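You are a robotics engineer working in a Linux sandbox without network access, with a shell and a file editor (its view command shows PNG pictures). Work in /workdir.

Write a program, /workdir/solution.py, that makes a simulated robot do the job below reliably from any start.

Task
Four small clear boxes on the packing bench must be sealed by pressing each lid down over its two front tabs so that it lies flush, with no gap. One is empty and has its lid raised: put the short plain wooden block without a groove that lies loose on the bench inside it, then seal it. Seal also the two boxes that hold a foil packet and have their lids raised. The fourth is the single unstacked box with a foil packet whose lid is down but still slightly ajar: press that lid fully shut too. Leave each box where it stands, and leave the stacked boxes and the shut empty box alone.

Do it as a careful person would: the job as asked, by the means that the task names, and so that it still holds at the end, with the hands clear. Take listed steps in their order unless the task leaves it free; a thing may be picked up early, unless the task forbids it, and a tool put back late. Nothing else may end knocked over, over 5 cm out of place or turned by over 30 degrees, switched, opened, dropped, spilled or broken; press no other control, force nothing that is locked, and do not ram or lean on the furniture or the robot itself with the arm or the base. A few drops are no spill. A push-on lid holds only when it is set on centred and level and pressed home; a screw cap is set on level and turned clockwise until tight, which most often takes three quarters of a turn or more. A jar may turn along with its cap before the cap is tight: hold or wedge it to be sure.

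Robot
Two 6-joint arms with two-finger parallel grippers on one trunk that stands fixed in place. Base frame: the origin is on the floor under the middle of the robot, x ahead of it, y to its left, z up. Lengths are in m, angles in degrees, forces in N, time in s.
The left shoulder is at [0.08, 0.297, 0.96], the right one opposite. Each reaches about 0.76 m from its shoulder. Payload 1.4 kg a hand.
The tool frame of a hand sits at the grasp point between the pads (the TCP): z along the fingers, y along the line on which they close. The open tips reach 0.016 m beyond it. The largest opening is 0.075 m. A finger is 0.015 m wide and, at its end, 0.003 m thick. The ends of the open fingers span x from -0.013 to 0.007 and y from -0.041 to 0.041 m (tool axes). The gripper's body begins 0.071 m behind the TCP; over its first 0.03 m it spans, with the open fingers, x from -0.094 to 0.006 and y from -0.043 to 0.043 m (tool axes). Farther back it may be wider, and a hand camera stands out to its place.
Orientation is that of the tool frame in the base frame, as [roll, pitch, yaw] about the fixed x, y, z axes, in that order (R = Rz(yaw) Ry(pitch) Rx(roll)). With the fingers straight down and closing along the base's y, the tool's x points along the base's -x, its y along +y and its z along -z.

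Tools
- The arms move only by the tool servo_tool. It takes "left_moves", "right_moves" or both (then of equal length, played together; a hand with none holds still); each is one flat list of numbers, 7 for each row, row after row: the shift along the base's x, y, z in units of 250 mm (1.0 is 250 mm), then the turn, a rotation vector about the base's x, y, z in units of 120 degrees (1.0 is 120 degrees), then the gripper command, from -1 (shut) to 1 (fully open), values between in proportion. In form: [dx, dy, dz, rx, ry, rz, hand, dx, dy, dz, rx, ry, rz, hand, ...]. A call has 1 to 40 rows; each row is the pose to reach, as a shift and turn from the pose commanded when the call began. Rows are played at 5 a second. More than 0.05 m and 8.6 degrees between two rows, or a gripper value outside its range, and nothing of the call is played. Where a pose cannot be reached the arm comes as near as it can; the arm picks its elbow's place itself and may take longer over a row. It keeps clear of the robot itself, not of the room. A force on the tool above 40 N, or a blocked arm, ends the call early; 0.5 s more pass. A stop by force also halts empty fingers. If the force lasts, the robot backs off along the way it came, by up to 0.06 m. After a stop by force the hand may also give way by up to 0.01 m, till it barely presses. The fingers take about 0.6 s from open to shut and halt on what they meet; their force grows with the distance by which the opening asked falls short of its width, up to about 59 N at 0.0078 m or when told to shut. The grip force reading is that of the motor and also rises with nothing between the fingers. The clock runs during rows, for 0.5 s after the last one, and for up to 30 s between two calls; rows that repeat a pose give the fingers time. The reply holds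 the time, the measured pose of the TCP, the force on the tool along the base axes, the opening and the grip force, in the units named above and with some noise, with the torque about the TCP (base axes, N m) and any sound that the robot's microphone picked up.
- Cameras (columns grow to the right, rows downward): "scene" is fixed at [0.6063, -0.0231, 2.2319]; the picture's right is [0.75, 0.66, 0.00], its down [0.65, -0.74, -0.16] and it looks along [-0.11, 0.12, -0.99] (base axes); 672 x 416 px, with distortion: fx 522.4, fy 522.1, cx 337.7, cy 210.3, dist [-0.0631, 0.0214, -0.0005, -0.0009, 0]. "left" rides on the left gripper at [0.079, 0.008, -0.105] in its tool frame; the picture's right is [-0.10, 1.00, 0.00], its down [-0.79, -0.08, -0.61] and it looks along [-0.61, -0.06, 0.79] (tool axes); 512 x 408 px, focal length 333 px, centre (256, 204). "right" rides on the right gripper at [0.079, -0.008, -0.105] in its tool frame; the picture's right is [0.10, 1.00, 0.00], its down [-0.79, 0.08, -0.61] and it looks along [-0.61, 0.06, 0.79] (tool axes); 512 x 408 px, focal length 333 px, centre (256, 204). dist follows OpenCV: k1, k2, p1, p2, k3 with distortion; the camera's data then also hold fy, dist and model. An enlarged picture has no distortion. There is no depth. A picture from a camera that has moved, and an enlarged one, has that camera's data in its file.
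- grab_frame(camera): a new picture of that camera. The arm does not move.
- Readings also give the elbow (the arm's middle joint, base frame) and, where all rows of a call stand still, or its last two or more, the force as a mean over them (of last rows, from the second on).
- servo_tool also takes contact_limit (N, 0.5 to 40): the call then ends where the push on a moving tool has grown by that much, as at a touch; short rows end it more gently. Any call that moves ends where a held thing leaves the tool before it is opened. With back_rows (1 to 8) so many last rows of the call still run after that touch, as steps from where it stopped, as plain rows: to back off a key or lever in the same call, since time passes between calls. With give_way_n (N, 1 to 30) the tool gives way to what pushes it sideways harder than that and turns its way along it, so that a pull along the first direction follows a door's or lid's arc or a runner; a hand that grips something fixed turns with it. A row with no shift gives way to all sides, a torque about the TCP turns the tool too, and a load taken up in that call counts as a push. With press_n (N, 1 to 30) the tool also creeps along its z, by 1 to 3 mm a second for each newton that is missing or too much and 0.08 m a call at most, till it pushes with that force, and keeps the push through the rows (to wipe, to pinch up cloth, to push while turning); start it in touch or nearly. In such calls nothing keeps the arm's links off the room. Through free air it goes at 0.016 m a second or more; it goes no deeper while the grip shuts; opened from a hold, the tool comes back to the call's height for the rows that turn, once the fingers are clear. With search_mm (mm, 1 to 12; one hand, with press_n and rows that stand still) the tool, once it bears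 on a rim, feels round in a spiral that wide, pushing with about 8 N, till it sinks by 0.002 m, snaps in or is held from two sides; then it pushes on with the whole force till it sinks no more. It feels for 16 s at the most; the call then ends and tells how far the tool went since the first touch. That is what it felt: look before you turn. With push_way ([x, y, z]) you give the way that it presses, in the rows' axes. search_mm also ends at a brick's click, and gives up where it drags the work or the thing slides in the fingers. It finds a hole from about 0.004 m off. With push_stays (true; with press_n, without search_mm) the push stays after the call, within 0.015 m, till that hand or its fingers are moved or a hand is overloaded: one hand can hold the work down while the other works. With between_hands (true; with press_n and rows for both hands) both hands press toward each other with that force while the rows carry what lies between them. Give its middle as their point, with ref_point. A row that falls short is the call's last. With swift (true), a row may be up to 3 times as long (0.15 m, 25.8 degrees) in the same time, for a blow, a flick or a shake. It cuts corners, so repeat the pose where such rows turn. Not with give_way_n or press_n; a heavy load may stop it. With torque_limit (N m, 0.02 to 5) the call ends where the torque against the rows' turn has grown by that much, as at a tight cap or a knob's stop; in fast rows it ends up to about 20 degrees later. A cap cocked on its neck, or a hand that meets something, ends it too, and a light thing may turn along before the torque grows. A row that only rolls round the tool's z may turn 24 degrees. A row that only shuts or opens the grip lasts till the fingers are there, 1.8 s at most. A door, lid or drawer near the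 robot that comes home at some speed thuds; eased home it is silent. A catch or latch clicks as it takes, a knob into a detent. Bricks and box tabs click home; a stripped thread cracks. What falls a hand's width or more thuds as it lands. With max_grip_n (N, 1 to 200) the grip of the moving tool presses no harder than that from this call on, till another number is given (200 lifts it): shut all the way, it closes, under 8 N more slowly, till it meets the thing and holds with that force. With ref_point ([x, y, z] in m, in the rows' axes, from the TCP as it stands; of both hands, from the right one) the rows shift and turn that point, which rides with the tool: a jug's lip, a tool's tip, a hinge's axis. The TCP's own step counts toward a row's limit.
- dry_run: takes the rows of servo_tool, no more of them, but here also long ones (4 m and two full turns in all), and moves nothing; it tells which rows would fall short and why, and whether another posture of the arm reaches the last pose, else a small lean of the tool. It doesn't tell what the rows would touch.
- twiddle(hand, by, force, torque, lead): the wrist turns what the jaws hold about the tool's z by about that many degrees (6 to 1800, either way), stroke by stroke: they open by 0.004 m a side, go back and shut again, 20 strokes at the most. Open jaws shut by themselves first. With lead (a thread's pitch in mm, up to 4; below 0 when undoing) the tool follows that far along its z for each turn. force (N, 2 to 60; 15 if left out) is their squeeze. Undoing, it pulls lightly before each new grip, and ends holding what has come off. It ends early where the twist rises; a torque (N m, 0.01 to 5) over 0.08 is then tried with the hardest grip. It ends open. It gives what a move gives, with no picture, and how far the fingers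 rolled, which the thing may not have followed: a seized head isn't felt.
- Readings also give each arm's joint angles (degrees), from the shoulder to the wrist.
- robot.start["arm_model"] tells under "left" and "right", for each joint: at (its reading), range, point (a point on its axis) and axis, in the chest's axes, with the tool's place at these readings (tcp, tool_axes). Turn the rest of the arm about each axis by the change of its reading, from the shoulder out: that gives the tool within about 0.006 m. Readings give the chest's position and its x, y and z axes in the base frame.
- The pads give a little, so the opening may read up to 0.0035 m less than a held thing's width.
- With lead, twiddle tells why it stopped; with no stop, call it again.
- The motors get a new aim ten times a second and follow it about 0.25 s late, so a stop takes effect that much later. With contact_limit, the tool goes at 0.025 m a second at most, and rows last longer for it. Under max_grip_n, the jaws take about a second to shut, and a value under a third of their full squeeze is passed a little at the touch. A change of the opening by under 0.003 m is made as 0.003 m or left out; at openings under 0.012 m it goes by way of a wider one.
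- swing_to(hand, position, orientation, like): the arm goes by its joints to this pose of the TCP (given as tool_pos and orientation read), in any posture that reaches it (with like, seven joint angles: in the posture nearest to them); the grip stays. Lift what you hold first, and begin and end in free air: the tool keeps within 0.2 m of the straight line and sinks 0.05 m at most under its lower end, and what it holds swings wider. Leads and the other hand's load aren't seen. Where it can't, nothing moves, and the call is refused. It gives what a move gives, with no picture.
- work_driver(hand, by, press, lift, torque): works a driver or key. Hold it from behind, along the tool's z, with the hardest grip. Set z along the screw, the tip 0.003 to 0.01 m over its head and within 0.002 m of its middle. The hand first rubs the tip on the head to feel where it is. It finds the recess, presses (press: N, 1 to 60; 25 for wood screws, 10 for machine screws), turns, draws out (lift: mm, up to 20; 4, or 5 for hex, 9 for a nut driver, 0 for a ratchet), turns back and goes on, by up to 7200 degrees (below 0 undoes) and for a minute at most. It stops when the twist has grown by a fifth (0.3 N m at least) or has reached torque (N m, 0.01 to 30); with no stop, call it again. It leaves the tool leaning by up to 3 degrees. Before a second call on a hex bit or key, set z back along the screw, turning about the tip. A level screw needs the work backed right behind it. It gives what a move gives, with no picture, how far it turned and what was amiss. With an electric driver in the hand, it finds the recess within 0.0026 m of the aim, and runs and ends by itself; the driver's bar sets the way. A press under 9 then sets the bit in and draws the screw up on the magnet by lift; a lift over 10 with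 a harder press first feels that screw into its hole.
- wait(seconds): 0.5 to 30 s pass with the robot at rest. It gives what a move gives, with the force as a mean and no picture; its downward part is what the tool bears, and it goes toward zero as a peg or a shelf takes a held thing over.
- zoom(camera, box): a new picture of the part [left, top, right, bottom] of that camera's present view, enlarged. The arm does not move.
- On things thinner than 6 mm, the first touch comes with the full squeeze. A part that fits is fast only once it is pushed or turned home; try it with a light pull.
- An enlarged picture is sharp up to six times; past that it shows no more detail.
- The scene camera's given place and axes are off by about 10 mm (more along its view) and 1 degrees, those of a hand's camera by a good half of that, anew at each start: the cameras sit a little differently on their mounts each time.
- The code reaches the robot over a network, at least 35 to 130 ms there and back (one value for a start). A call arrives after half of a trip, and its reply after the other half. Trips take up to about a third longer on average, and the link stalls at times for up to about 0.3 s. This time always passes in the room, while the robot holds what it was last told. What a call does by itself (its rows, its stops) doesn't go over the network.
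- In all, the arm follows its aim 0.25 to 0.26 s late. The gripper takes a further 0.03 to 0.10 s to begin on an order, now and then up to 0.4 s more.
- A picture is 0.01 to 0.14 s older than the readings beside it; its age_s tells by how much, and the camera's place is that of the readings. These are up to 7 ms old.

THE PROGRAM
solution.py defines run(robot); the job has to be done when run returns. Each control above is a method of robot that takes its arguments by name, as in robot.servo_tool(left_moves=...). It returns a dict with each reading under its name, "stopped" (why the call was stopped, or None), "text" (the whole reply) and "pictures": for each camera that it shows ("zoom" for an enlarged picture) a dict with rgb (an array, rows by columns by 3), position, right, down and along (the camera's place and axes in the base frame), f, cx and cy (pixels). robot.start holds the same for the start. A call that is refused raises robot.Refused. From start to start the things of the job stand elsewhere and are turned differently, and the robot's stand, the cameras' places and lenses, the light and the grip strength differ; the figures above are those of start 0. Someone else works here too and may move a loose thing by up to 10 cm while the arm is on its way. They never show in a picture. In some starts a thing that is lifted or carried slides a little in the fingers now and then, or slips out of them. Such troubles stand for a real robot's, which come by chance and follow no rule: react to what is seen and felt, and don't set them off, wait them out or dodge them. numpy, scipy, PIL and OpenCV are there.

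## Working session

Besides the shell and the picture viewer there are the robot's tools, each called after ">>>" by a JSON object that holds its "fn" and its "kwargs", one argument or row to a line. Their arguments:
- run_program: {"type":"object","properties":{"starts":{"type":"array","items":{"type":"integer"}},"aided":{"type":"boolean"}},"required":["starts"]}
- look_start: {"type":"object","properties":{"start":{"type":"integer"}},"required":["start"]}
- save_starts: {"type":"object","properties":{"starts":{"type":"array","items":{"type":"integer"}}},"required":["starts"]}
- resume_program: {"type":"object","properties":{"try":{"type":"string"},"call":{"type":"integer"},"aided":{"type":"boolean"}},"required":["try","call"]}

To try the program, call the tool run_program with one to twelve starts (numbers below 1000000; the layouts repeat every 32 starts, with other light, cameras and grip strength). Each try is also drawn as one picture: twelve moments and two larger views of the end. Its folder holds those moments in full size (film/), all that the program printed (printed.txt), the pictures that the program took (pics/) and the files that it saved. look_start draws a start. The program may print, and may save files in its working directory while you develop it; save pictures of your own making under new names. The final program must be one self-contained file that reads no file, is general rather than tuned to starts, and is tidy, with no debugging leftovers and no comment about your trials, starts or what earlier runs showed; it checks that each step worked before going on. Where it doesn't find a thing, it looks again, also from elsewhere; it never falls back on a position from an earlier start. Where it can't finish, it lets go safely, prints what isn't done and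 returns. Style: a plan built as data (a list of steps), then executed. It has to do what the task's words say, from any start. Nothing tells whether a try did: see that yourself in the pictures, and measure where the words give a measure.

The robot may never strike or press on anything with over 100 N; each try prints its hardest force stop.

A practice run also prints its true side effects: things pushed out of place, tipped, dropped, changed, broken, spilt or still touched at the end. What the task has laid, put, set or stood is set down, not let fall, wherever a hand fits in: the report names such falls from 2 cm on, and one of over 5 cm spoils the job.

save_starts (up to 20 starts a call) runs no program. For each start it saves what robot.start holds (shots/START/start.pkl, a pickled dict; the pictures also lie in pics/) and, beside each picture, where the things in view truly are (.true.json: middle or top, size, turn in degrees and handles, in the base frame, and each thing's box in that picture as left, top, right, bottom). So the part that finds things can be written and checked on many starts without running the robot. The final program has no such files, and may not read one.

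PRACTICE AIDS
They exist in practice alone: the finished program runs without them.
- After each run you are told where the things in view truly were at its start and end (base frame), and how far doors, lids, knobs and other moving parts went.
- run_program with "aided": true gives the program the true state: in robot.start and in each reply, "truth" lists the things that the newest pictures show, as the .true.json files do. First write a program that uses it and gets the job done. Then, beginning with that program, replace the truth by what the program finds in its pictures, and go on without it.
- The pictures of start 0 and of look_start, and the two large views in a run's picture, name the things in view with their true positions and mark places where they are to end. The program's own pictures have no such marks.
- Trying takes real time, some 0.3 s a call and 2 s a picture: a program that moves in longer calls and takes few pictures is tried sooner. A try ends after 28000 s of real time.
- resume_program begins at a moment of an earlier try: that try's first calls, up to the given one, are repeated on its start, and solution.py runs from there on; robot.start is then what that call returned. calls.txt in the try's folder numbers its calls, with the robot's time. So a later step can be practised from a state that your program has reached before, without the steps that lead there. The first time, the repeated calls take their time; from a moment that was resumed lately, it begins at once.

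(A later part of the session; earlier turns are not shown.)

```bash
cd /workdir && cat src/p5_job.py
```

```text
# ---------------------------------------------------------------- the steps

EMPTY, FIRST, SECOND, FOURTH = "the empty box", "the first open box", "the second open box", "the ajar box"
KINDS = {EMPTY: (True, False), FIRST: (True, True), SECOND: (True, True), FOURTH: (False, True)}    # raised, foil
ATTEMPTS = 5
PRESS_FORCES = (13, 18, 23, 28, 33)         # N
WRIST_LAG = 22.5 * DEG                      # with a wrist much farther behind, the robot ends the push
PRESS_RADII = (0.074, 0.079)                # from the hinge; nearer to the front edge, a push would tip the box
SEEING_NOISE = np.r_[0.008, 0.008, 0.004, np.array([0.7, 0.7, 1.0]) * DEG]


class Job:
    """The two arms, what is known about the things on the bench, and the steps that act on them."""

    def __init__(self, robot):
        self.robot = robot
        self.arms = [Arm(robot, side) for side in ("left", "right")]
        self.boxes, self.block = {}, None

    def solids(self, but):
        others = [box for box in self.boxes.values() if box is not but]
        return [solid for box in others for solid in box.body() + box.cover()]

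    def distance(self, points):
        """The level distance from the nearer arm's base."""
        return np.min([np.linalg.norm((points - arm.linkage.base)[..., :2], axis=-1) for arm in self.arms], axis=0)

    def take_arm(self, choose):
        """The arm whose choice is the cheaper one, with the other arm out of its way."""
        costs = [choose(arm).cost + 0.3 * (arm.place == "parked") for arm in self.arms]
        if min(costs) >= IMPOSSIBLE:
            raise Trouble("it is out of reach")
        arm, other = self.arms[::1 if costs[0] <= costs[1] else -1]
        other.park()
        return arm

    def clear_hands(self):
        for arm in self.arms:
            arm.park()

    # Finding things

    def overhead_pictures(self, extra_tiles):
        """Enlarged pieces of the overhead picture that cover all that the arms can reach."""
        self.clear_hands()
        scene = View(self.robot.start["pictures"]["scene"])
        near, far, right, left = AREA
        places = grid((far - near) / 2, (left - right) / 2, BENCH, 0.03) + [(far + near) / 2, (left + right) / 2, 0]
        places = places[self.distance(places) < 0.95]
        count = int(np.ceil(np.median((places - scene.position) @ scene.axes[:, 2]) / scene.focal / 0.0013))
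        whole = np.array(scene.rgb.shape[1::-1])
        tile = whole / (count + extra_tiles)
        cells, hits = np.unique(scene.project(places) // tile, axis=0, return_counts=True)
        for corner in cells[hits > 3] * tile:
            if np.all(corner >= 0) and np.all(corner < whole - 1):
                limits = np.clip([corner - [6, 4], corner + tile + [6, 4]], 0, whole).astype(int)
                yield View(self.robot.zoom(camera="scene", box=limits.ravel().tolist())["pictures"]["zoom"])

    def views_from_above(self):
        """One view after another: the overhead camera's, a sharper one of it, then the hand cameras'."""
        for extra_tiles in (0, 1):
            yield downward_view(list(self.overhead_pictures(extra_tiles)))
        for arm in self.arms:
            self.clear_hands()
            inward = -np.sign(arm.linkage.base[1])
            for reach, swing in ((0.33, -25), (0.33, 15), (0.33, 55), (0.62, 25), (0.62, 0), (0.62, -25)):
                yaw = inward * swing * DEG
                place = Box(arm.linkage.base * [1, 1, 0] + BENCH * UP + reach * heading(yaw), yaw, AJAR)
                arm.travel(*choose_lookout(arm, place, distance=0.36).pose(), OPEN)
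                yield downward_view([arm.look(sharp=True)])

    def boxes_in(self, view):
        """The single boxes within reach that a view from above shows."""
        for box in find_boxes(view):
            box.middle = view.on_level(view.project(box.middle), BENCH + RIM)
            if box.score > 0.55 and (box.raised or crowding(view, box) < 0.3) and self.distance(box.middle) < 0.85:
                yield box

    def note_boxes(self, seen, noted):
        """Follow the known boxes that are not yet noted to where they were seen, and name the new ones."""
        pairs = [(np.linalg.norm((box.middle - found.middle)[:2]), box, found)
                 for box in self.boxes.values() for found in seen]
        matched = []
        for gap, box, found in sorted(pairs, key=lambda pair: pair[0]):
            if gap < 0.125 and found in seen and box not in matched:
                if box not in noted:
                    box.middle, box.yaw = found.middle, box.yaw + wrap(found.yaw - box.yaw, np.pi)
                seen.remove(found)
                matched.append(box)
        for found, name in product(seen, KINDS):
            if name not in self.boxes and found not in matched and (found.raised, found.foil) == KINDS[name]:
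                self.boxes[name] = found
                matched.append(found)
        noted.update(matched)

    def search(self, names, block=False):
        """Look from above till the named boxes, and the block if it is asked for, have been seen."""
        noted, self.block = set(), None
        for view in self.views_from_above():
            self.note_boxes(list(self.boxes_in(view)), noted)
            blocks = (found for found in find_blocks(view) if self.distance(found.middle) < 0.72)
            self.block = self.block or next(blocks, None)
            if all(self.boxes.get(name) in noted for name in names) and (self.block or not block):
                return

    def inspect(self, arm, box):
        """Measure a box with the hand's camera; its being level on the bench also calibrates the arm."""
        used = []
        for _ in range(3):
            lookout = choose_lookout(arm, box, used)
            used.append(lookout.detail)
            arm.travel(*lookout.pose(), OPEN)
            view = arm.look(sharp=True)
            doubt = arm.uncertainty(box.middle, SEEING_NOISE)
            for guess in (box, replace(box, lid=AJAR if box.raised else UPRIGHT)):
                match, pose = fit_box(view, guess, doubt)
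                discrepancy = pose[:6] - np.r_[box.middle[:2], BENCH + RIM, 0, 0, box.yaw]
                on_bench = abs(discrepancy[2]) < 0.015 + 3 * doubt[2]
                if match > 0.16 and on_bench and covered(view, Box(pose[:3], *pose[5:])) != guess.raised:
                    noise = np.where(abs(discrepancy) > 3 * doubt, 10, 1) * SEEING_NOISE
                    pose[:6] -= arm.learn(pose[:3], discrepancy, noise)
                    box.middle, box.yaw, box.lid = pose[:3], pose[5], pose[6]
                    arm.place = box
                    return view
        raise Trouble("the hand's camera does not show the box")

    @staticmethod
    def confirm(view, box):
        """Correct a box's place by a last look from close by, and give the correction."""
        shift = shift_of_box(view, box)
        if shift is None:
            if box.rechecked:
                return np.zeros(3)
            box.rechecked = True
            raise Trouble("the box does not seem to be where it was")
        box.middle = box.middle + shift
        return shift

    def sight_block(self, arm):
        """Take a new picture of the block; gives how far it has shifted and the turn that it has made."""
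        for block in find_blocks(arm.look()):
            shift = np.linalg.norm(block.middle - self.block.middle)
            twist = wrap(bearing(block.axes[:, 0]) - bearing(self.block.axes[:, 0]), np.pi)
            if shift < 0.15:
                self.block = block
                return shift, twist
        raise Trouble("the block is not where it was")

    @staticmethod
    def sight_held(arm, view, held):
        """Where the block now sits in the fingers, in tool axes."""
        if not arm.holds_block():
            raise Trouble("the block is not in the fingers")
        position, axes = arm.pose()
        block = refit_block(view, Block(position + axes @ held.middle, axes @ held.axes),
                            [0.02, 0.002, 0.01], [1e-6, 20 * DEG, 1e-6])
        return Block((block.middle - position) @ axes, axes.T @ block.axes, block.misfit) if block else held

    # Moving the block

    def reach_around(self, arm, position, axes):
        """Lower the open fingers round the block; tells whether it then lies between them."""
        arm.glide((position + 0.035 * backing_off(axes), axes), opening=AROUND_BLOCK)
        for way_back in (0.024, 0.01, 0.0):
            arm.edge_to(position + way_back * backing_off(axes), axes)
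        block = refit_block(arm.look(), self.block, [0.015, 0.015, 0.005], [1e-6, 1e-6, 10 * DEG])
        return block is not None and np.linalg.norm((block.middle - self.block.middle)[:2]) < 0.012

    def pick_block(self, arm, box):
        """Close in on the block, with a new picture from afar and one from near by, and grip it."""
        near = False
        for _ in range(10):
            grasp = choose_grasp(arm, self.block, box, self.solids(box))
            hover = grasp.pose((0.05 if near else 0.15) * backing_off(grasp.axes))
            aside = np.linalg.norm((hover[0] - arm.pose()[0])[:2])
            if not near or aside > 0.04 or apart(hover, arm.pose())[1] > 30 * DEG:
                arm.travel(*hover, OPEN)
            if near:
                arm.glide(hover, opening=OPEN)
            offset = grasp.position - self.block.middle
            shift, twist = self.sight_block(arm)
            if not near or shift > 0.015 or abs(twist) > 10 * DEG:
                near = True
                continue
            twist = turn(UP * twist)
            if self.reach_around(arm, self.block.middle + twist @ offset, twist @ grasp.axes):
                arm.grip(SHUT)
                if arm.holds_block():
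                    return grasp.detail
                arm.grip(AROUND_BLOCK)
            arm.glide(hover)
            near = False
        raise Trouble("the block could not be gripped")

    def lay_block(self, arm, box, held):
        """Carry the block low to the box, in under the lid and down onto its floor."""
        solids = self.solids(box)
        arm.glide(carrying(held, *arm.pose()))
        held = self.sight_held(arm, arm.look(), held)
        laying = choose_laying(arm, box, held, solids)
        arm.glide(*choose_route(arm, box, held, arm.pose(), laying.pose(), solids))
        held = self.sight_held(arm, arm.look(), held)
        arm.edge_to(*carrying(held, *choose_laying(arm, box, held, solids, 45 * DEG).pose()))
        view = arm.look()
        self.confirm(view, box)
        held = self.sight_held(arm, view, held)
        laying = choose_laying(arm, box, held, solids, 45 * DEG)
        for height in (0.028, 0.012, 0.0):
            arm.edge_to(*laying.pose(height * UP))
        arm.grip(OFF_BLOCK)
        away = 0.02 * UP - 0.045 * laying.axes[:, 2]
        arm.glide(laying.pose(away), laying.pose(2 * away - 0.02 * box.axes[:, 0]))

    @staticmethod
    def put_back(arm):
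        """Take the held block back along the way it came and let it go."""
        try:
            arm.follow(arm.trail[::-1])
        finally:
            arm.grip(OFF_BLOCK)

    def put_block_in(self, box):
        def inside(view):
            return any(lies_in(block, box) for block in find_blocks(view))

        if self.block:
            arm = self.take_arm(lambda arm: choose_grasp(arm, self.block, box, self.solids(box)))
        else:
            arm = self.take_arm(lambda arm: choose_lookout(arm, box))
        if inside(self.inspect(arm, box)):
            return
        if not (self.block and box.raised):
            raise Trouble("the block was not found" if box.raised else "the lid is down")
        held = self.pick_block(arm, box)
        arm.trail = [arm.ordered]
        try:
            self.lay_block(arm, box, held)
        finally:
            if arm.holds_block():
                self.put_back(arm)
        if not inside(self.inspect(arm, box)):
            raise Trouble("the block is not seen in the box")

    # Shutting a lid

    def pressing_arm(self, box):
        return self.take_arm(lambda arm: choose_press(arm, replace(box, lid=AJAR), PRESS_RADII[0], self.solids(box)))

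    def lower_lid(self, box):
        """Push the raised lid over from behind and follow it down."""
        arm = self.take_arm(lambda arm: choose_sweep(arm, box, self.solids(box)))
        if arm.place is not box:
            self.inspect(arm, box)
        if box.raised:
            sweep, clicks = choose_sweep(arm, box, self.solids(box)), arm.clicks
            arm.travel(*sweep.pose(), SHUT)
            arm.glide(sweep.pose(0.045 * UP))
            shift = self.confirm(arm.look(), box)
            for height in (0.03, 0.0):
                arm.edge_to(*sweep.pose(shift + height * UP))
            arm.glide(*[(box.on_lid(angle, SWEEP_RADIUS, sweep.detail, 0.003) - sweep.axes @ TIP, sweep.axes)
                        for angle in np.linspace(box.lid, 15 * DEG, 8)], speed=0.05)
            box.lid, box.clicked = AJAR, arm.clicks > clicks
        self.inspect(self.pressing_arm(box), box)
        if box.raised:
            raise Trouble("the lid is still raised")

    @staticmethod
    def bear_down(arm, clicks, wrist_lag):
        """Wind up the joints' springs for short pushes straight down, ever harder till something clicks."""
        touch = arm.tip()
        give = -arm.leverage(touch)[2, :6] / STIFFNESS      # radians for each newton
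        rest = arm.joints + FRICTION * np.sign(give)
        try:
            for force in np.unique(np.minimum(PRESS_FORCES, wrist_lag / abs(give).max())):
                if arm.clicks == clicks and np.linalg.norm((arm.tip() - touch)[:2]) < 0.012:
                    arm.follow([rest + share * force * give for share in (0.5, 0.8, 1, 1, 1, 0)], 0.235)
        except Trouble as trouble:
            print(trouble)

    def press_lid(self, box):
        """Set the shut fingertips on the lid and press till its tabs click."""
        arm = self.pressing_arm(box)
        if arm.place is not box:
            self.inspect(arm, box)
        if box.raised:
            self.lower_lid(box)
            raise Trouble("the lid had to be lowered first")
        press, clicks = choose_press(arm, box, PRESS_RADII[box.presses % 2], self.solids(box)), arm.clicks
        arm.travel(*press.pose(), SHUT)
        arm.glide(press.pose(0.035 * UP))
        shift = self.confirm(arm.look(), box)
        for height in (0.02, 0.007, -0.003):
            arm.edge_to(*press.pose(shift + height * UP))
        self.bear_down(arm, clicks, WRIST_LAG * (1.35 if box.presses else 1.0))
        box.presses += 1
        box.clicked |= arm.clicks > clicks
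        position, axes = arm.pose()
        arm.glide((position + 0.04 * UP, axes))
        if not box.clicked:
            raise Trouble("the tabs did not click")


# ---------------------------------------------------------------- the plan

@dataclass
class Step:
    what: str
    box: str
    action: object
    needs_block: bool = False

    def __str__(self):
        return f"{self.what} {self.box}"


def make_plan():
    plan = [Step("put the block into", EMPTY, Job.put_block_in, needs_block=True)]
    for box in (EMPTY, FIRST, SECOND):
        plan += [Step("lower the lid of", box, Job.lower_lid), Step("press home the lid of", box, Job.press_lid)]
    return plan + [Step("press home the lid of", FOURTH, Job.press_lid)]


def persist(robot, what, action):
    """Try an action, which is told the number of the attempt, till it works."""
    for attempt in range(ATTEMPTS):
        try:
            action(attempt)
            print("done:", what)
            return True
        except (Trouble, robot.Refused) as trouble:
            print(f"could not {what}: {trouble}")
    return False


def carry_out(job, step, attempt):
    if step.box not in job.boxes:
        raise Trouble("it was not found")
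    if attempt:
        job.search([], step.needs_block)
    step.action(job, job.boxes[step.box])


def run(robot):
    job = Job(robot)
    persist(robot, "look over the bench", lambda _: job.search(KINDS, block=True))
    undone = []
    for step in make_plan():
        blocked = any(earlier.box == step.box for earlier in undone)
        if blocked or not persist(robot, step, partial(carry_out, job, step)):
            undone.append(step)
    persist(robot, "clear the hands", lambda _: job.clear_hands())
    for step in undone:
        print("NOT DONE:", step)
```

```bash
cd /workdir && cat src/p0_head.py src/p1_vision.py src/p2_things.py
```

```text
"""Put the loose block into the empty clear box, then seal the four boxes.

The overhead camera finds the things, a hand camera measures each one again just before it is
touched, and every step of the plan is checked by sight, by the grip's width or by the click of
the tabs.  Lengths are in metres and angles in radians.
"""
from dataclasses import dataclass, replace
from functools import cached_property, partial
from itertools import product

import cv2
import numpy as np
from scipy.spatial.transform import Rotation

DEG = np.pi / 180
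UP = np.array([0.0, 0.0, 1.0])

BENCH = 0.76                                # nominal height of the bench top
BLOCK = np.array([0.095, 0.025, 0.022])     # length, width and height of the block
HINGE = 0.052                               # from a box's middle back to its hinge
HALF_WIDTH = 0.0755                         # half of a box's length along the hinge
RIM = 0.027                                 # height of rim and hinge over the box's foot
LID_TOP = 0.008                             # height of a shut lid's face over the hinge
AJAR = 3.8 * DEG                            # the angle of a lid that rests on its tabs
UPRIGHT = 82 * DEG                          # the usual angle of a raised lid
RAISED = 15 * DEG                           # beyond this angle a lid counts as raised


class Trouble(Exception):
    """A step cannot go on as planned."""


# ---------------------------------------------------------------- geometry

def unit(vector):
    vector = np.asarray(vector, float)
    return vector / np.linalg.norm(vector, axis=-1, keepdims=True)


def heading(angle):
    return np.array([np.cos(angle), np.sin(angle), 0.0])


def bearing(vector):
    return np.arctan2(vector[1], vector[0])


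def wrap(angle, period=2 * np.pi):
    return (angle + period / 2) % period - period / 2


def turn(rotation_vector):
    return Rotation.from_rotvec(rotation_vector).as_matrix()


def turn_of(matrix):
    return Rotation.from_matrix(matrix).as_rotvec()


def apart(pose, other):
    """The distance and the angle between two poses, each a position and a matrix of axes."""
    return np.linalg.norm([pose[0] - other[0], turn_of(pose[1] @ other[1].T)], axis=1)


# ---------------------------------------------------------------- pictures

DIRECTIONS = 12                             # line directions that are told apart in a picture
AREA = (0.08, 1.1, -0.75, 0.8)              # x and y limits of what is searched from above
PIXEL = 0.0012                              # size of a pixel in a view from above


class View:
    """A picture without distortion, and the camera that took it."""

    def __init__(self, picture):
        self.rgb = np.array(picture["rgb"], np.uint8, order="C")
        self.position = np.array(picture["position"], float)
        self.axes = np.column_stack([picture["right"], picture["down"], picture["along"]])
        self.focal = picture["f"]
        self.centre = np.array([picture["cx"], picture["cy"]]) - 0.5

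    def matrix(self):
        lens = np.array([[self.focal, 0, self.centre[0]], [0, self.focal, self.centre[1]], UP])
        return lens @ np.linalg.inv(self.axes)

    def paste(self, piece):
        """Draw in another picture that was taken from the same place."""
        cv2.warpPerspective(piece.rgb, self.matrix() @ np.linalg.inv(piece.matrix()), self.rgb.shape[1::-1],
                            self.rgb, cv2.INTER_LINEAR, cv2.BORDER_TRANSPARENT)

    def halved(self):
        right, down, along = self.axes.T
        cx, cy = self.centre / 2 + 0.5
        return View(dict(rgb=cv2.pyrDown(self.rgb), position=self.position, right=right, down=down, along=along,
                         f=self.focal / 2, cx=cx, cy=cy))

    def project(self, points):
        seen = (points - self.position) @ self.axes
        return self.centre + self.focal * seen[..., :2] / np.maximum(seen[..., 2:], 0.01)

    def rays(self, pixels):
        return (pixels - self.centre) / self.focal @ self.axes[:, :2].T + self.axes[:, 2]

    def on_level(self, pixels, height):
        rays = self.rays(pixels)
        return self.position + rays * (height - self.position[2]) / np.minimum(rays[..., 2:], -0.01)

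    @cached_property
    def colour(self):
        """Logarithmic colour, balanced so that the grey bench is zero."""
        logs = np.log(cv2.GaussianBlur(self.rgb.astype(np.float32), (0, 0), 0.6) + 20)
        light = logs.mean(2)
        grey = (light >= np.median(light[light > light.min()])) & (np.ptp(logs, axis=2) < 0.2)
        return logs - np.median(logs[grey | ~grey.any()], axis=0)

    @cached_property
    def tint(self):
        """How much of the plastic's faint lavender each pixel shows."""
        tint = self.colour @ np.float32([0.3, -1.0, 0.7])
        return np.clip(tint, -0.02, 0.3) * np.clip((self.colour.mean(2) + 0.9) / 0.3, 0, 1)

    @cached_property
    def lines(self):
        """For each direction, a map from 0 to 1 of thin lavender lines: the edges of the boxes."""
        rows, columns = np.mgrid[-9:10, -9:10].astype(np.float32)
        maps = []
        for angle in np.arange(DIRECTIONS) * np.pi / DIRECTIONS:
            along = columns * np.cos(angle) + rows * np.sin(angle)
            across = rows * np.cos(angle) - columns * np.sin(angle)
            kernels = [np.exp(-along ** 2 / 18 - (across - side) ** 2) for side in (0, 3, -3)]
            middle, *sides = (cv2.filter2D(self.tint, -1, k / k.sum()) for k in kernels)
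            steps = middle - np.array(sides)
            ridge = np.maximum(steps.min(0) + 0.15 * np.minimum(steps.max(0), 0.08) - 0.002, 0)
            maps.append(ridge / (ridge + 0.015) * np.clip(middle / 0.02, 0, 1))
        return np.array(maps, np.float32)

    @cached_property
    def coarse_lines(self):
        return np.array([cv2.pyrDown(each) for each in self.lines])

    def strokes(self, points, tangents):
        """The pixels and the direction numbers of short pieces of line."""
        pixels = self.project(points)
        way = self.project(points + 0.002 * tangents) - pixels
        return pixels, np.round(np.arctan2(way[..., 1], way[..., 0]) * DIRECTIONS / np.pi) % DIRECTIONS

    def support(self, points, tangents):
        """How well the picture shows each piece of line of each of several outlines."""
        pixels, direction = self.strokes(points, tangents)
        height, width = self.rgb.shape[:2]
        column, row = np.moveaxis(pixels, -1, 0).astype(np.float32)
        row = np.where((row >= 0) & (row < height - 1), row + np.float32(direction * height), -9)
        return cv2.remap(self.lines.reshape(-1, width), column, row, cv2.INTER_LINEAR)

    def votes(self, points, tangents, anchor):
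        """The support of one outline with its anchor at every second pixel of the picture."""
        pixels, direction = self.strokes(points, tangents)
        offsets = np.round((pixels - self.project(anchor)) / 2).astype(int)
        total = np.zeros_like(self.coarse_lines[0])
        height, width = total.shape
        for (du, dv), k in zip(offsets, direction.astype(int)):
            if abs(du) < width and abs(dv) < height:
                source = self.coarse_lines[k, max(dv, 0):height + dv, max(du, 0):width + du]
                total[max(-dv, 0):height - dv, max(-du, 0):width - du] += source
        return total / len(points)

    def sample(self, image, points):
        pixels = np.float32(self.project(points))
        values = cv2.remap(np.float32(image), pixels.reshape(-1, *pixels.shape[-2:]), None, cv2.INTER_LINEAR)
        return values.reshape(points.shape[:-1] + image.shape[2:])


def downward_view(pieces):
    """Pictures that were taken from one place, joined into a view straight down on the bench."""
    near, far, right, left = AREA
    x, y, z = position = pieces[0].position
    blank = np.zeros((int((far - near) / PIXEL), int((left - right) / PIXEL), 3))
    view = View(dict(rgb=blank, position=position, right=[0, -1, 0], down=[-1, 0, 0], along=-UP,
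                     f=(z - BENCH - RIM) / PIXEL, cx=(left - y) / PIXEL, cy=(far - x) / PIXEL))
    for piece in pieces:
        view.paste(piece)
    return view


def maximise(score, start, spread, samples=150, rounds=16):
    """Cross-entropy search; score rates many vectors at once.  Gives the best score and vector."""
    random = np.random.default_rng(0)
    mean, cover = start, np.diag(np.square(spread))
    best = score(start[None])[0], start
    for _ in range(rounds):
        tried = random.multivariate_normal(mean, cover, samples, method="eigh")
        scores = score(tried)
        elite = np.argsort(-scores)[:samples // 10]
        if scores[elite[0]] > best[0]:
            best = scores[elite[0]], tried[elite[0]]
        steps = tried[elite] - mean
        mean, cover = tried[elite].mean(0), 0.3 * cover + 0.7 * steps.T @ steps / len(elite)
    return best


# ---------------------------------------------------------------- the boxes

# The edges of a box as rounded rectangles: half depth, half width, corner radius, height over the hinge.
EDGES = {
    "rim": (0.0508, 0.0755, 0.0125, -0.0022),
    "foot": (0.0462, 0.0714, 0.0102, -0.0244),
    "floor": (0.0362, 0.0615, 0.0072, -0.0266),
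    "lid rim": (0.0505, 0.0758, 0.0135, 0.0007),
    "lid top": (0.0480, 0.0727, 0.0117, 0.0065),
    "lid panel": (0.0343, 0.0573, 0.0068, 0.0075),
}


class Outline:
    """Points and tangents along some of a box's edges.

    A pose is the middle of the rim (3), the box's tilt about x and y, the bearing of its hinge
    side and the lid's angle.
    """

    def __init__(self, names):
        points, tangents, on_lid = [], [], []
        for name, side in product(names, range(4)):
            depth, width, radius, height = EDGES[name]
            out, half, count = (width, depth, 10) if side % 2 else (depth, width, 16)
            pieces = [(y, 0.0) for y in np.linspace(radius - half, half - radius, count)]
            pieces += [(half - radius, 30 * DEG), (half - radius, 60 * DEG)]
            quarter = turn(UP * side * 90 * DEG)
            for y, angle in pieces:
                points.append(quarter @ ([out - radius, y, height] + radius * heading(angle)))
                tangents.append(quarter @ heading(angle + 90 * DEG))
                on_lid.append(name.startswith("lid"))
        self.points = np.array(points) - [HINGE, 0, 0]
        self.tangents, self.on_lid = np.array(tangents), np.array(on_lid)

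    def at(self, poses):
        body = turn(poses[:, 3:6] * [1, 1, 0]) @ turn(poses[:, 3:6] * UP)
        lid = body @ turn(poses[:, 6:] * [0, 1, 0])
        points, tangents = (
            np.concatenate([each[~self.on_lid] @ body.swapaxes(1, 2),
                            each[self.on_lid] @ lid.swapaxes(1, 2)], axis=1)
            for each in (self.points, self.tangents))
        return points + (poses[:, :3] + HINGE * body[:, :, 0])[:, None], tangents

    def match(self, view, poses):
        return view.support(*self.at(poses)).mean(1)

    def votes(self, view, pose):
        points, tangents = self.at(pose[None])
        return view.votes(points[0], tangents[0], pose[:3])


YAWS = np.arange(0, 180, 3) * DEG
RIM_OUTLINE = Outline(["rim"])
EMPTY_OUTLINE = Outline(EDGES)
FILLED_OUTLINE = Outline([name for name in EDGES if name != "floor"])


@dataclass(eq=False)
class Box:
    middle: np.ndarray                      # of the rim
    yaw: float                              # bearing from the middle to the hinge
    lid: float                              # 0 when shut
    score: float = 0.0
    foil: bool = True
    presses: int = 0
    clicked: bool = False
    rechecked: bool = False

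    @property
    def pose(self):
        return np.r_[self.middle, 0, 0, self.yaw, self.lid]

    @property
    def axes(self):
        return turn(UP * self.yaw)

    @property
    def raised(self):
        return self.lid > RAISED

    def points(self, local):
        return self.middle + np.asarray(local) @ self.axes.T

    def on_lid(self, angle, radius, sideways=0.0, above=0.0):
        """A point over the outer face of the lid, with the lid at the given angle."""
        return self.points([HINGE, 0, 0] + turn([0, angle, 0]) @ [-radius, sideways, LID_TOP + above])

    def body(self):
        """The box without its lid as a list of solids (middle, axes, half sizes)."""
        return [(self.points([0, 0, -RIM / 2]), self.axes, [HINGE, HALF_WIDTH, RIM / 2])]

    def walls(self):
        sizes = [([HINGE - 0.003, 0, 0], [0.003, HALF_WIDTH]), ([0, HALF_WIDTH - 0.003, 0], [HINGE, 0.003])]
        return [(self.points(sign * np.array(place) - UP * RIM / 2), self.axes, [*half, RIM / 2])
                for place, half in sizes for sign in (-1, 1)]

    def cover(self):
        """The lid and the loops on its front edge as solids."""
        axes = self.axes @ turn([0, self.lid, 0])
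        return [(self.on_lid(self.lid, HINGE, 0, -0.005), axes, [HINGE, HALF_WIDTH, 0.005]),
                (self.on_lid(self.lid, 2 * HINGE, 0, -0.016), axes, [0.002, 0.052, 0.008])]


def grid(half_x, half_y, height, step=0.004):
    xs, ys = (np.linspace(-half, half, int(2 * half / step) + 1) for half in (half_x, half_y))
    return np.array(list(product(xs, ys, [height])))


def ring(half_x, half_y, width):
    """Points in a strip of the given width round a rectangle."""
    points = grid(half_x + width, half_y + width, 0)
    return points[(abs(points[:, 0]) > half_x) | (abs(points[:, 1]) > half_y)]


def likeness(view, pose):
    """The correlation between the tint around a box and the layers of plastic that this pose would show."""
    pixels = view.project(FILLED_OUTLINE.at(pose[None])[0][0])
    border = 0.03 * view.focal / np.linalg.norm(pose[:3] - view.position)
    (left, top), (right, bottom) = np.int32(np.clip([pixels.min(0) - border, pixels.max(0) + border], 0, 9999))
    seen = np.clip(view.tint[top:bottom, left:right], 0, 0.08)
    if not seen.size:
        return 0.0
    rim, _, lid, *_ = edges = np.split(np.int32(np.round(pixels - [left, top])), 5)
    layers = [cv2.polylines(np.zeros_like(seen), [edge], True, 1.0, 1 + int(border / 20)) for edge in edges]
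    layers += [cv2.fillConvexPoly(np.zeros_like(seen), face, weight) for face, weight in ((rim, 0.1), (lid, 1.0))]
    drawn = cv2.GaussianBlur(np.minimum(sum(layers), 2), (0, 0), 1.0)
    near = cv2.distanceTransform(np.uint8(drawn == 0), cv2.DIST_L2, 3) < border
    return np.corrcoef(drawn[near], seen[near])[0, 1] if seen[near].any() else 0.0


def peaks(maps, count, radius):
    """The map's number and the pixel of the highest peaks in a stack of maps."""
    best = maps.max(0)
    for _ in range(count):
        row, column = np.unravel_index(best.argmax(), best.shape)
        cv2.circle(best, (int(column), int(row)), radius, 0, -1)
        yield maps[:, row, column].argmax(), np.array([column, row], float)


def open_box_poses(view):
    """Poses at which the thin edges of a box with its lid raised match a view from straight above."""
    below = np.r_[view.position[:2], BENCH + RIM]
    votes = np.array([RIM_OUTLINE.votes(view, np.r_[below, 0, 0, yaw, 0]) for yaw in YAWS])
    for (number, pixel), flip in product(peaks(votes, 30, 12), (0, np.pi)):
        start = np.r_[view.on_level(2 * pixel, BENCH + RIM), 0, 0, YAWS[number] + flip, UPRIGHT]
        yield maximise(partial(FILLED_OUTLINE.match, view), start,
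                       [0.003, 0.003, 0.006, 0, 0, 1.5 * DEG, 2 * DEG], 80, 10)[1]


def shut_box_poses(view):
    """Poses at which the tint of a lowered lid stands out from the bench in a view from straight above."""
    tinted = cv2.pyrDown(cv2.pyrDown(np.clip(view.tint / 0.03, 0, 1)))
    rows, columns = np.mgrid[-24:25, -24:25] * 4 * PIXEL
    contrasts = []
    for yaw in YAWS:
        local = np.dstack([rows, columns]) @ turn(UP * yaw)[:2, :2]
        beyond = (abs(local) - [HINGE + 0.002, HALF_WIDTH + 0.002]).max(2)
        kernel = np.float32(-beyond * np.exp(-np.square(beyond / 0.008)))
        contrasts.append(cv2.pyrUp(cv2.filter2D(tinted, -1, kernel)))
    for number, pixel in peaks(np.array(contrasts), 12, 20):
        yaw = YAWS[number]
        middle = view.on_level(2 * pixel, BENCH + RIM - 0.008) + 0.008 * UP
        yield np.r_[middle, 0, 0, yaw + np.pi * (heading(yaw) @ middle < 0), AJAR]


def find_boxes(view):
    """Every box in a view from straight above, the best match first."""
    boxes = [Box(pose[:3], *pose[5:], likeness(view, pose))
             for pose in (*open_box_poses(view), *shut_box_poses(view))]
    kept = []
    for box in sorted(boxes, key=lambda box: -box.score):
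        if all(np.linalg.norm((box.middle - other.middle)[:2]) > 0.09 for other in kept):
            inside = view.sample(view.colour, box.points(grid(0.03, 0.055, -0.006)))
            box.foil = np.mean(inside[:, 0] - inside[:, 1] > 0.1) > 0.2
            if np.mean(inside[:, 2] - inside[:, 0] > 0.3) < 0.2:      # a blue print is no box
                kept.append(box)
    return kept


def crowding(view, box):
    """The share of a box's near surroundings that is taken up by other clear boxes, or is not in view."""
    return 1 - view.sample((view.tint < 0.04) & view.rgb.any(2), box.points(ring(0.066, 0.09, 0.024))).mean()


def covered(view, box):
    """Whether the lid's tint lies over the strip just inside the box's rim."""
    return np.median(view.sample(view.tint, box.points(ring(0.036, 0.06, 0.009)))) > 0.022


def fit_box(view, box, doubt):
    """The match and the pose of a box in a hand camera's view; doubt is how far the pose may be off."""
    outline = FILLED_OUTLINE if box.foil else EMPTY_OUTLINE
    expected = box.pose
    spread = np.r_[0.003, 0.003, 0.004, doubt[3:5] * 0.7, 1.2 * DEG, 1.5 * DEG * box.raised]

    def oddness(poses):
        return 0.002 * np.square((poses - expected)[..., 2:5] / doubt[2:5]).sum(-1)

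    def best_of(seeds):
        fits = [maximise(lambda poses: outline.match(view, poses) - oddness(poses), seed, spread, 150, 20)
                for seed in seeds]
        return max(fits, key=lambda fit: fit[0] + 0.3 * likeness(view, fit[1]))

    guesses = []
    for draw in np.random.default_rng(0).normal(size=(40, 6)):
        pose = expected + np.r_[draw * doubt, 0]
        votes = outline.votes(view, pose)
        rows, columns = np.indices(votes.shape)
        column, row = view.project(box.middle) / 2
        votes *= np.hypot(columns - column, rows - row) < 40
        row, column = np.unravel_index(votes.argmax(), votes.shape)
        depth = (pose[:3] - view.position) @ view.axes[:, 2]
        pose[:3] = view.position + depth * view.rays(2.0 * np.array([column, row]))
        guesses.append((votes.max() - oddness(pose), pose))
    pose = best_of(pose for _, pose in sorted(guesses, key=lambda guess: -guess[0])[:5])[1]
    if box.raised:
        swings = np.outer(np.arange(-25, 70) * DEG, np.eye(7)[6])
        pose = pose + swings[np.argmax(outline.match(view, pose + swings) - 0.02 * abs(swings[:, 6]))]
    along_sight = np.r_[unit(pose[:3] - view.position), 0, 0, 0, 0]
    return best_of(pose + step * along_sight for step in (-0.03, -0.015, 0, 0.015, 0.03))


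def shift_of_box(view, box):
    """How far a box seems shifted in a view from close by; None if its place is in view but the box is not."""
    view = view.halved()
    outline = FILLED_OUTLINE if box.foil else EMPTY_OUTLINE
    _, green, blue = np.moveaxis(view.colour, -1, 0)
    unhidden = (green > -1.0) & (green - blue < 0.24)       # by the fingers or the block

    def match(poses):
        points, tangents = outline.at(poses)
        oddness = np.square((poses[:, :3] - box.middle) / [0.1, 0.1, 0.05]).sum(1)
        return view.support(points, tangents).mean(1) / (view.sample(unhidden, points).mean(1) + 0.05) - oddness

    if view.sample(unhidden, outline.at(box.pose[None])[0]).mean() < 0.42:
        return np.zeros(3)
    score, pose = maximise(match, box.pose, [0.007, 0.007, 0.003, 0, 0, DEG, DEG * box.raised], 400, 12)
    return (pose[:3] - box.middle) * [1, 1, 0] if score > 0.14 else None


# ---------------------------------------------------------------- the block

MOST_MISFIT = 0.002
CORNERS = np.array(list(product((-0.5, 0.5), repeat=3))) * BLOCK
EDGE_ENDS = np.array([(first, first + bit) for first in range(8) for bit in (1, 2, 4) if not first & bit]).T


@dataclass
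class Block:
    middle: np.ndarray
    axes: np.ndarray
    misfit: float = 0.0                     # mean distance between its outline and the one seen

    @property
    def corners(self):
        return self.middle + CORNERS @ self.axes.T


def wood_patches(view):
    """The outlines of the patches that have the colour of fresh wood."""
    red, green, blue = np.moveaxis(view.colour, -1, 0)
    yellow = green - blue
    wood = (yellow > np.where(green > -1.1, 0.24, 0.32)) & (red > green) & (red - green < 0.5 * yellow)
    wood = cv2.morphologyEx(np.uint8(wood), cv2.MORPH_CLOSE, np.ones((3, 3)))
    wood = cv2.morphologyEx(wood, cv2.MORPH_OPEN, np.ones((5, 5)))
    contours = cv2.findContours(wood, cv2.RETR_EXTERNAL, cv2.CHAIN_APPROX_SIMPLE)[0]
    return [np.float32(contour[:, 0]) for contour in contours if cv2.contourArea(contour) > 500]


def fit_block(view, patch, guess, shifts, turns):
    """Match the block's silhouette to a patch; shifts and turns are its freedom along its own axes."""
    _, green, blue = np.moveaxis(view.colour, -1, 0)
    inside = cv2.fillPoly(np.zeros(green.shape, np.uint8), [np.int32(patch)], 1) > 0
    evidence = np.where(inside, 1, np.where(green - blue > 0.15, -0.2, -1))
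    evidence *= np.clip((green + 1.2) / 0.4, 0.1, 1)        # fingers and deep shadow tell little
    sums = np.cumsum(evidence, axis=1)
    rows = np.arange(max(patch[:, 1].min() - 80, 0), min(patch[:, 1].max() + 80, len(green)), dtype=np.float32)
    scale = (guess.middle - view.position) @ view.axes[:, 2] / view.focal / cv2.arcLength(patch, True)

    def misfit(changes):
        corners = CORNERS @ turn(changes[:, 3:]).swapaxes(1, 2) + changes[:, None, :3]
        (u0, u1), (v0, v1) = np.float32(view.project(corners @ guess.axes.T + guess.middle)).T[:, EDGE_ENDS, :, None]
        share = (rows - v0) / (v1 - v0 + 1e-3)
        crossings = np.where((share >= 0) & (share <= 1), u0 + share * (u1 - u0), np.nan)
        left, right = (sums[np.int32(rows), np.int32(np.nan_to_num(end.reduce(crossings)).clip(0, green.shape[1] - 1))]
                       for end in (np.fmin, np.fmax))
        return scale * (evidence[inside].sum() - (right - left).sum(1))

    freedom = np.r_[shifts, turns]
    change = maximise(lambda changes: -misfit(changes) - 1e-4 * np.square(changes / freedom).sum(1),
                      np.zeros(6), freedom / 2, 150, 20)[1]
    return Block(guess.middle + guess.axes @ change[:3], guess.axes @ turn(change[3:]), misfit(change[None])[0])


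def lies_loose(view, block):
    """Whether the grey bench shows around a block."""
    red, green, blue = np.moveaxis(view.colour, -1, 0)
    bench = (abs(red - blue) < 0.25) & (green > -1.1)
    return view.sample(bench, block.middle + ring(0.055, 0.02, 0.015) @ block.axes.T).mean() > 0.35


def find_blocks(view):
    """Whatever looks like the block lying flat and loose on the bench, the best match first."""
    blocks = []
    for patch in wood_patches(view):
        flat = np.float32(view.on_level(patch, BENCH + BLOCK[2] / 2)[:, :2])
        centre, (length, width), angle = cv2.minAreaRect(flat)
        solid = cv2.contourArea(flat) > 0.6 * length * width
        if solid and 0.04 < max(length, width) < 0.13 and 0.015 < min(length, width) < 0.06:
            guess = Block(np.r_[centre, BENCH + BLOCK[2] / 2], turn(UP * (angle + 90 * (width > length)) * DEG))
            blocks.append(fit_block(view, patch, guess, [0.02, 0.02, 0.005], [1e-6, 1e-6, 15 * DEG]))
    blocks = [block for block in blocks if block.misfit < MOST_MISFIT and lies_loose(view, block)]
    return sorted(blocks, key=lambda block: block.misfit)


def refit_block(view, guess, shifts, turns):
    """The block in a view from close by, near where it is expected, or None."""
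    patches = [patch for patch in wood_patches(view)
               if cv2.pointPolygonTest(patch, view.project(guess.middle).tolist(), True) > -20]
    if not patches:
        return None
    block = fit_block(view, max(patches, key=cv2.contourArea), guess, shifts, turns)
    return block if block.misfit < MOST_MISFIT else None


def lies_in(block, box):
    corners = (block.corners - box.middle) @ box.axes
    return bool(np.all(abs(corners[:, :2]) < [HINGE - 0.002, HALF_WIDTH - 0.002]) and corners[:, 2].mean() < -0.004)
```

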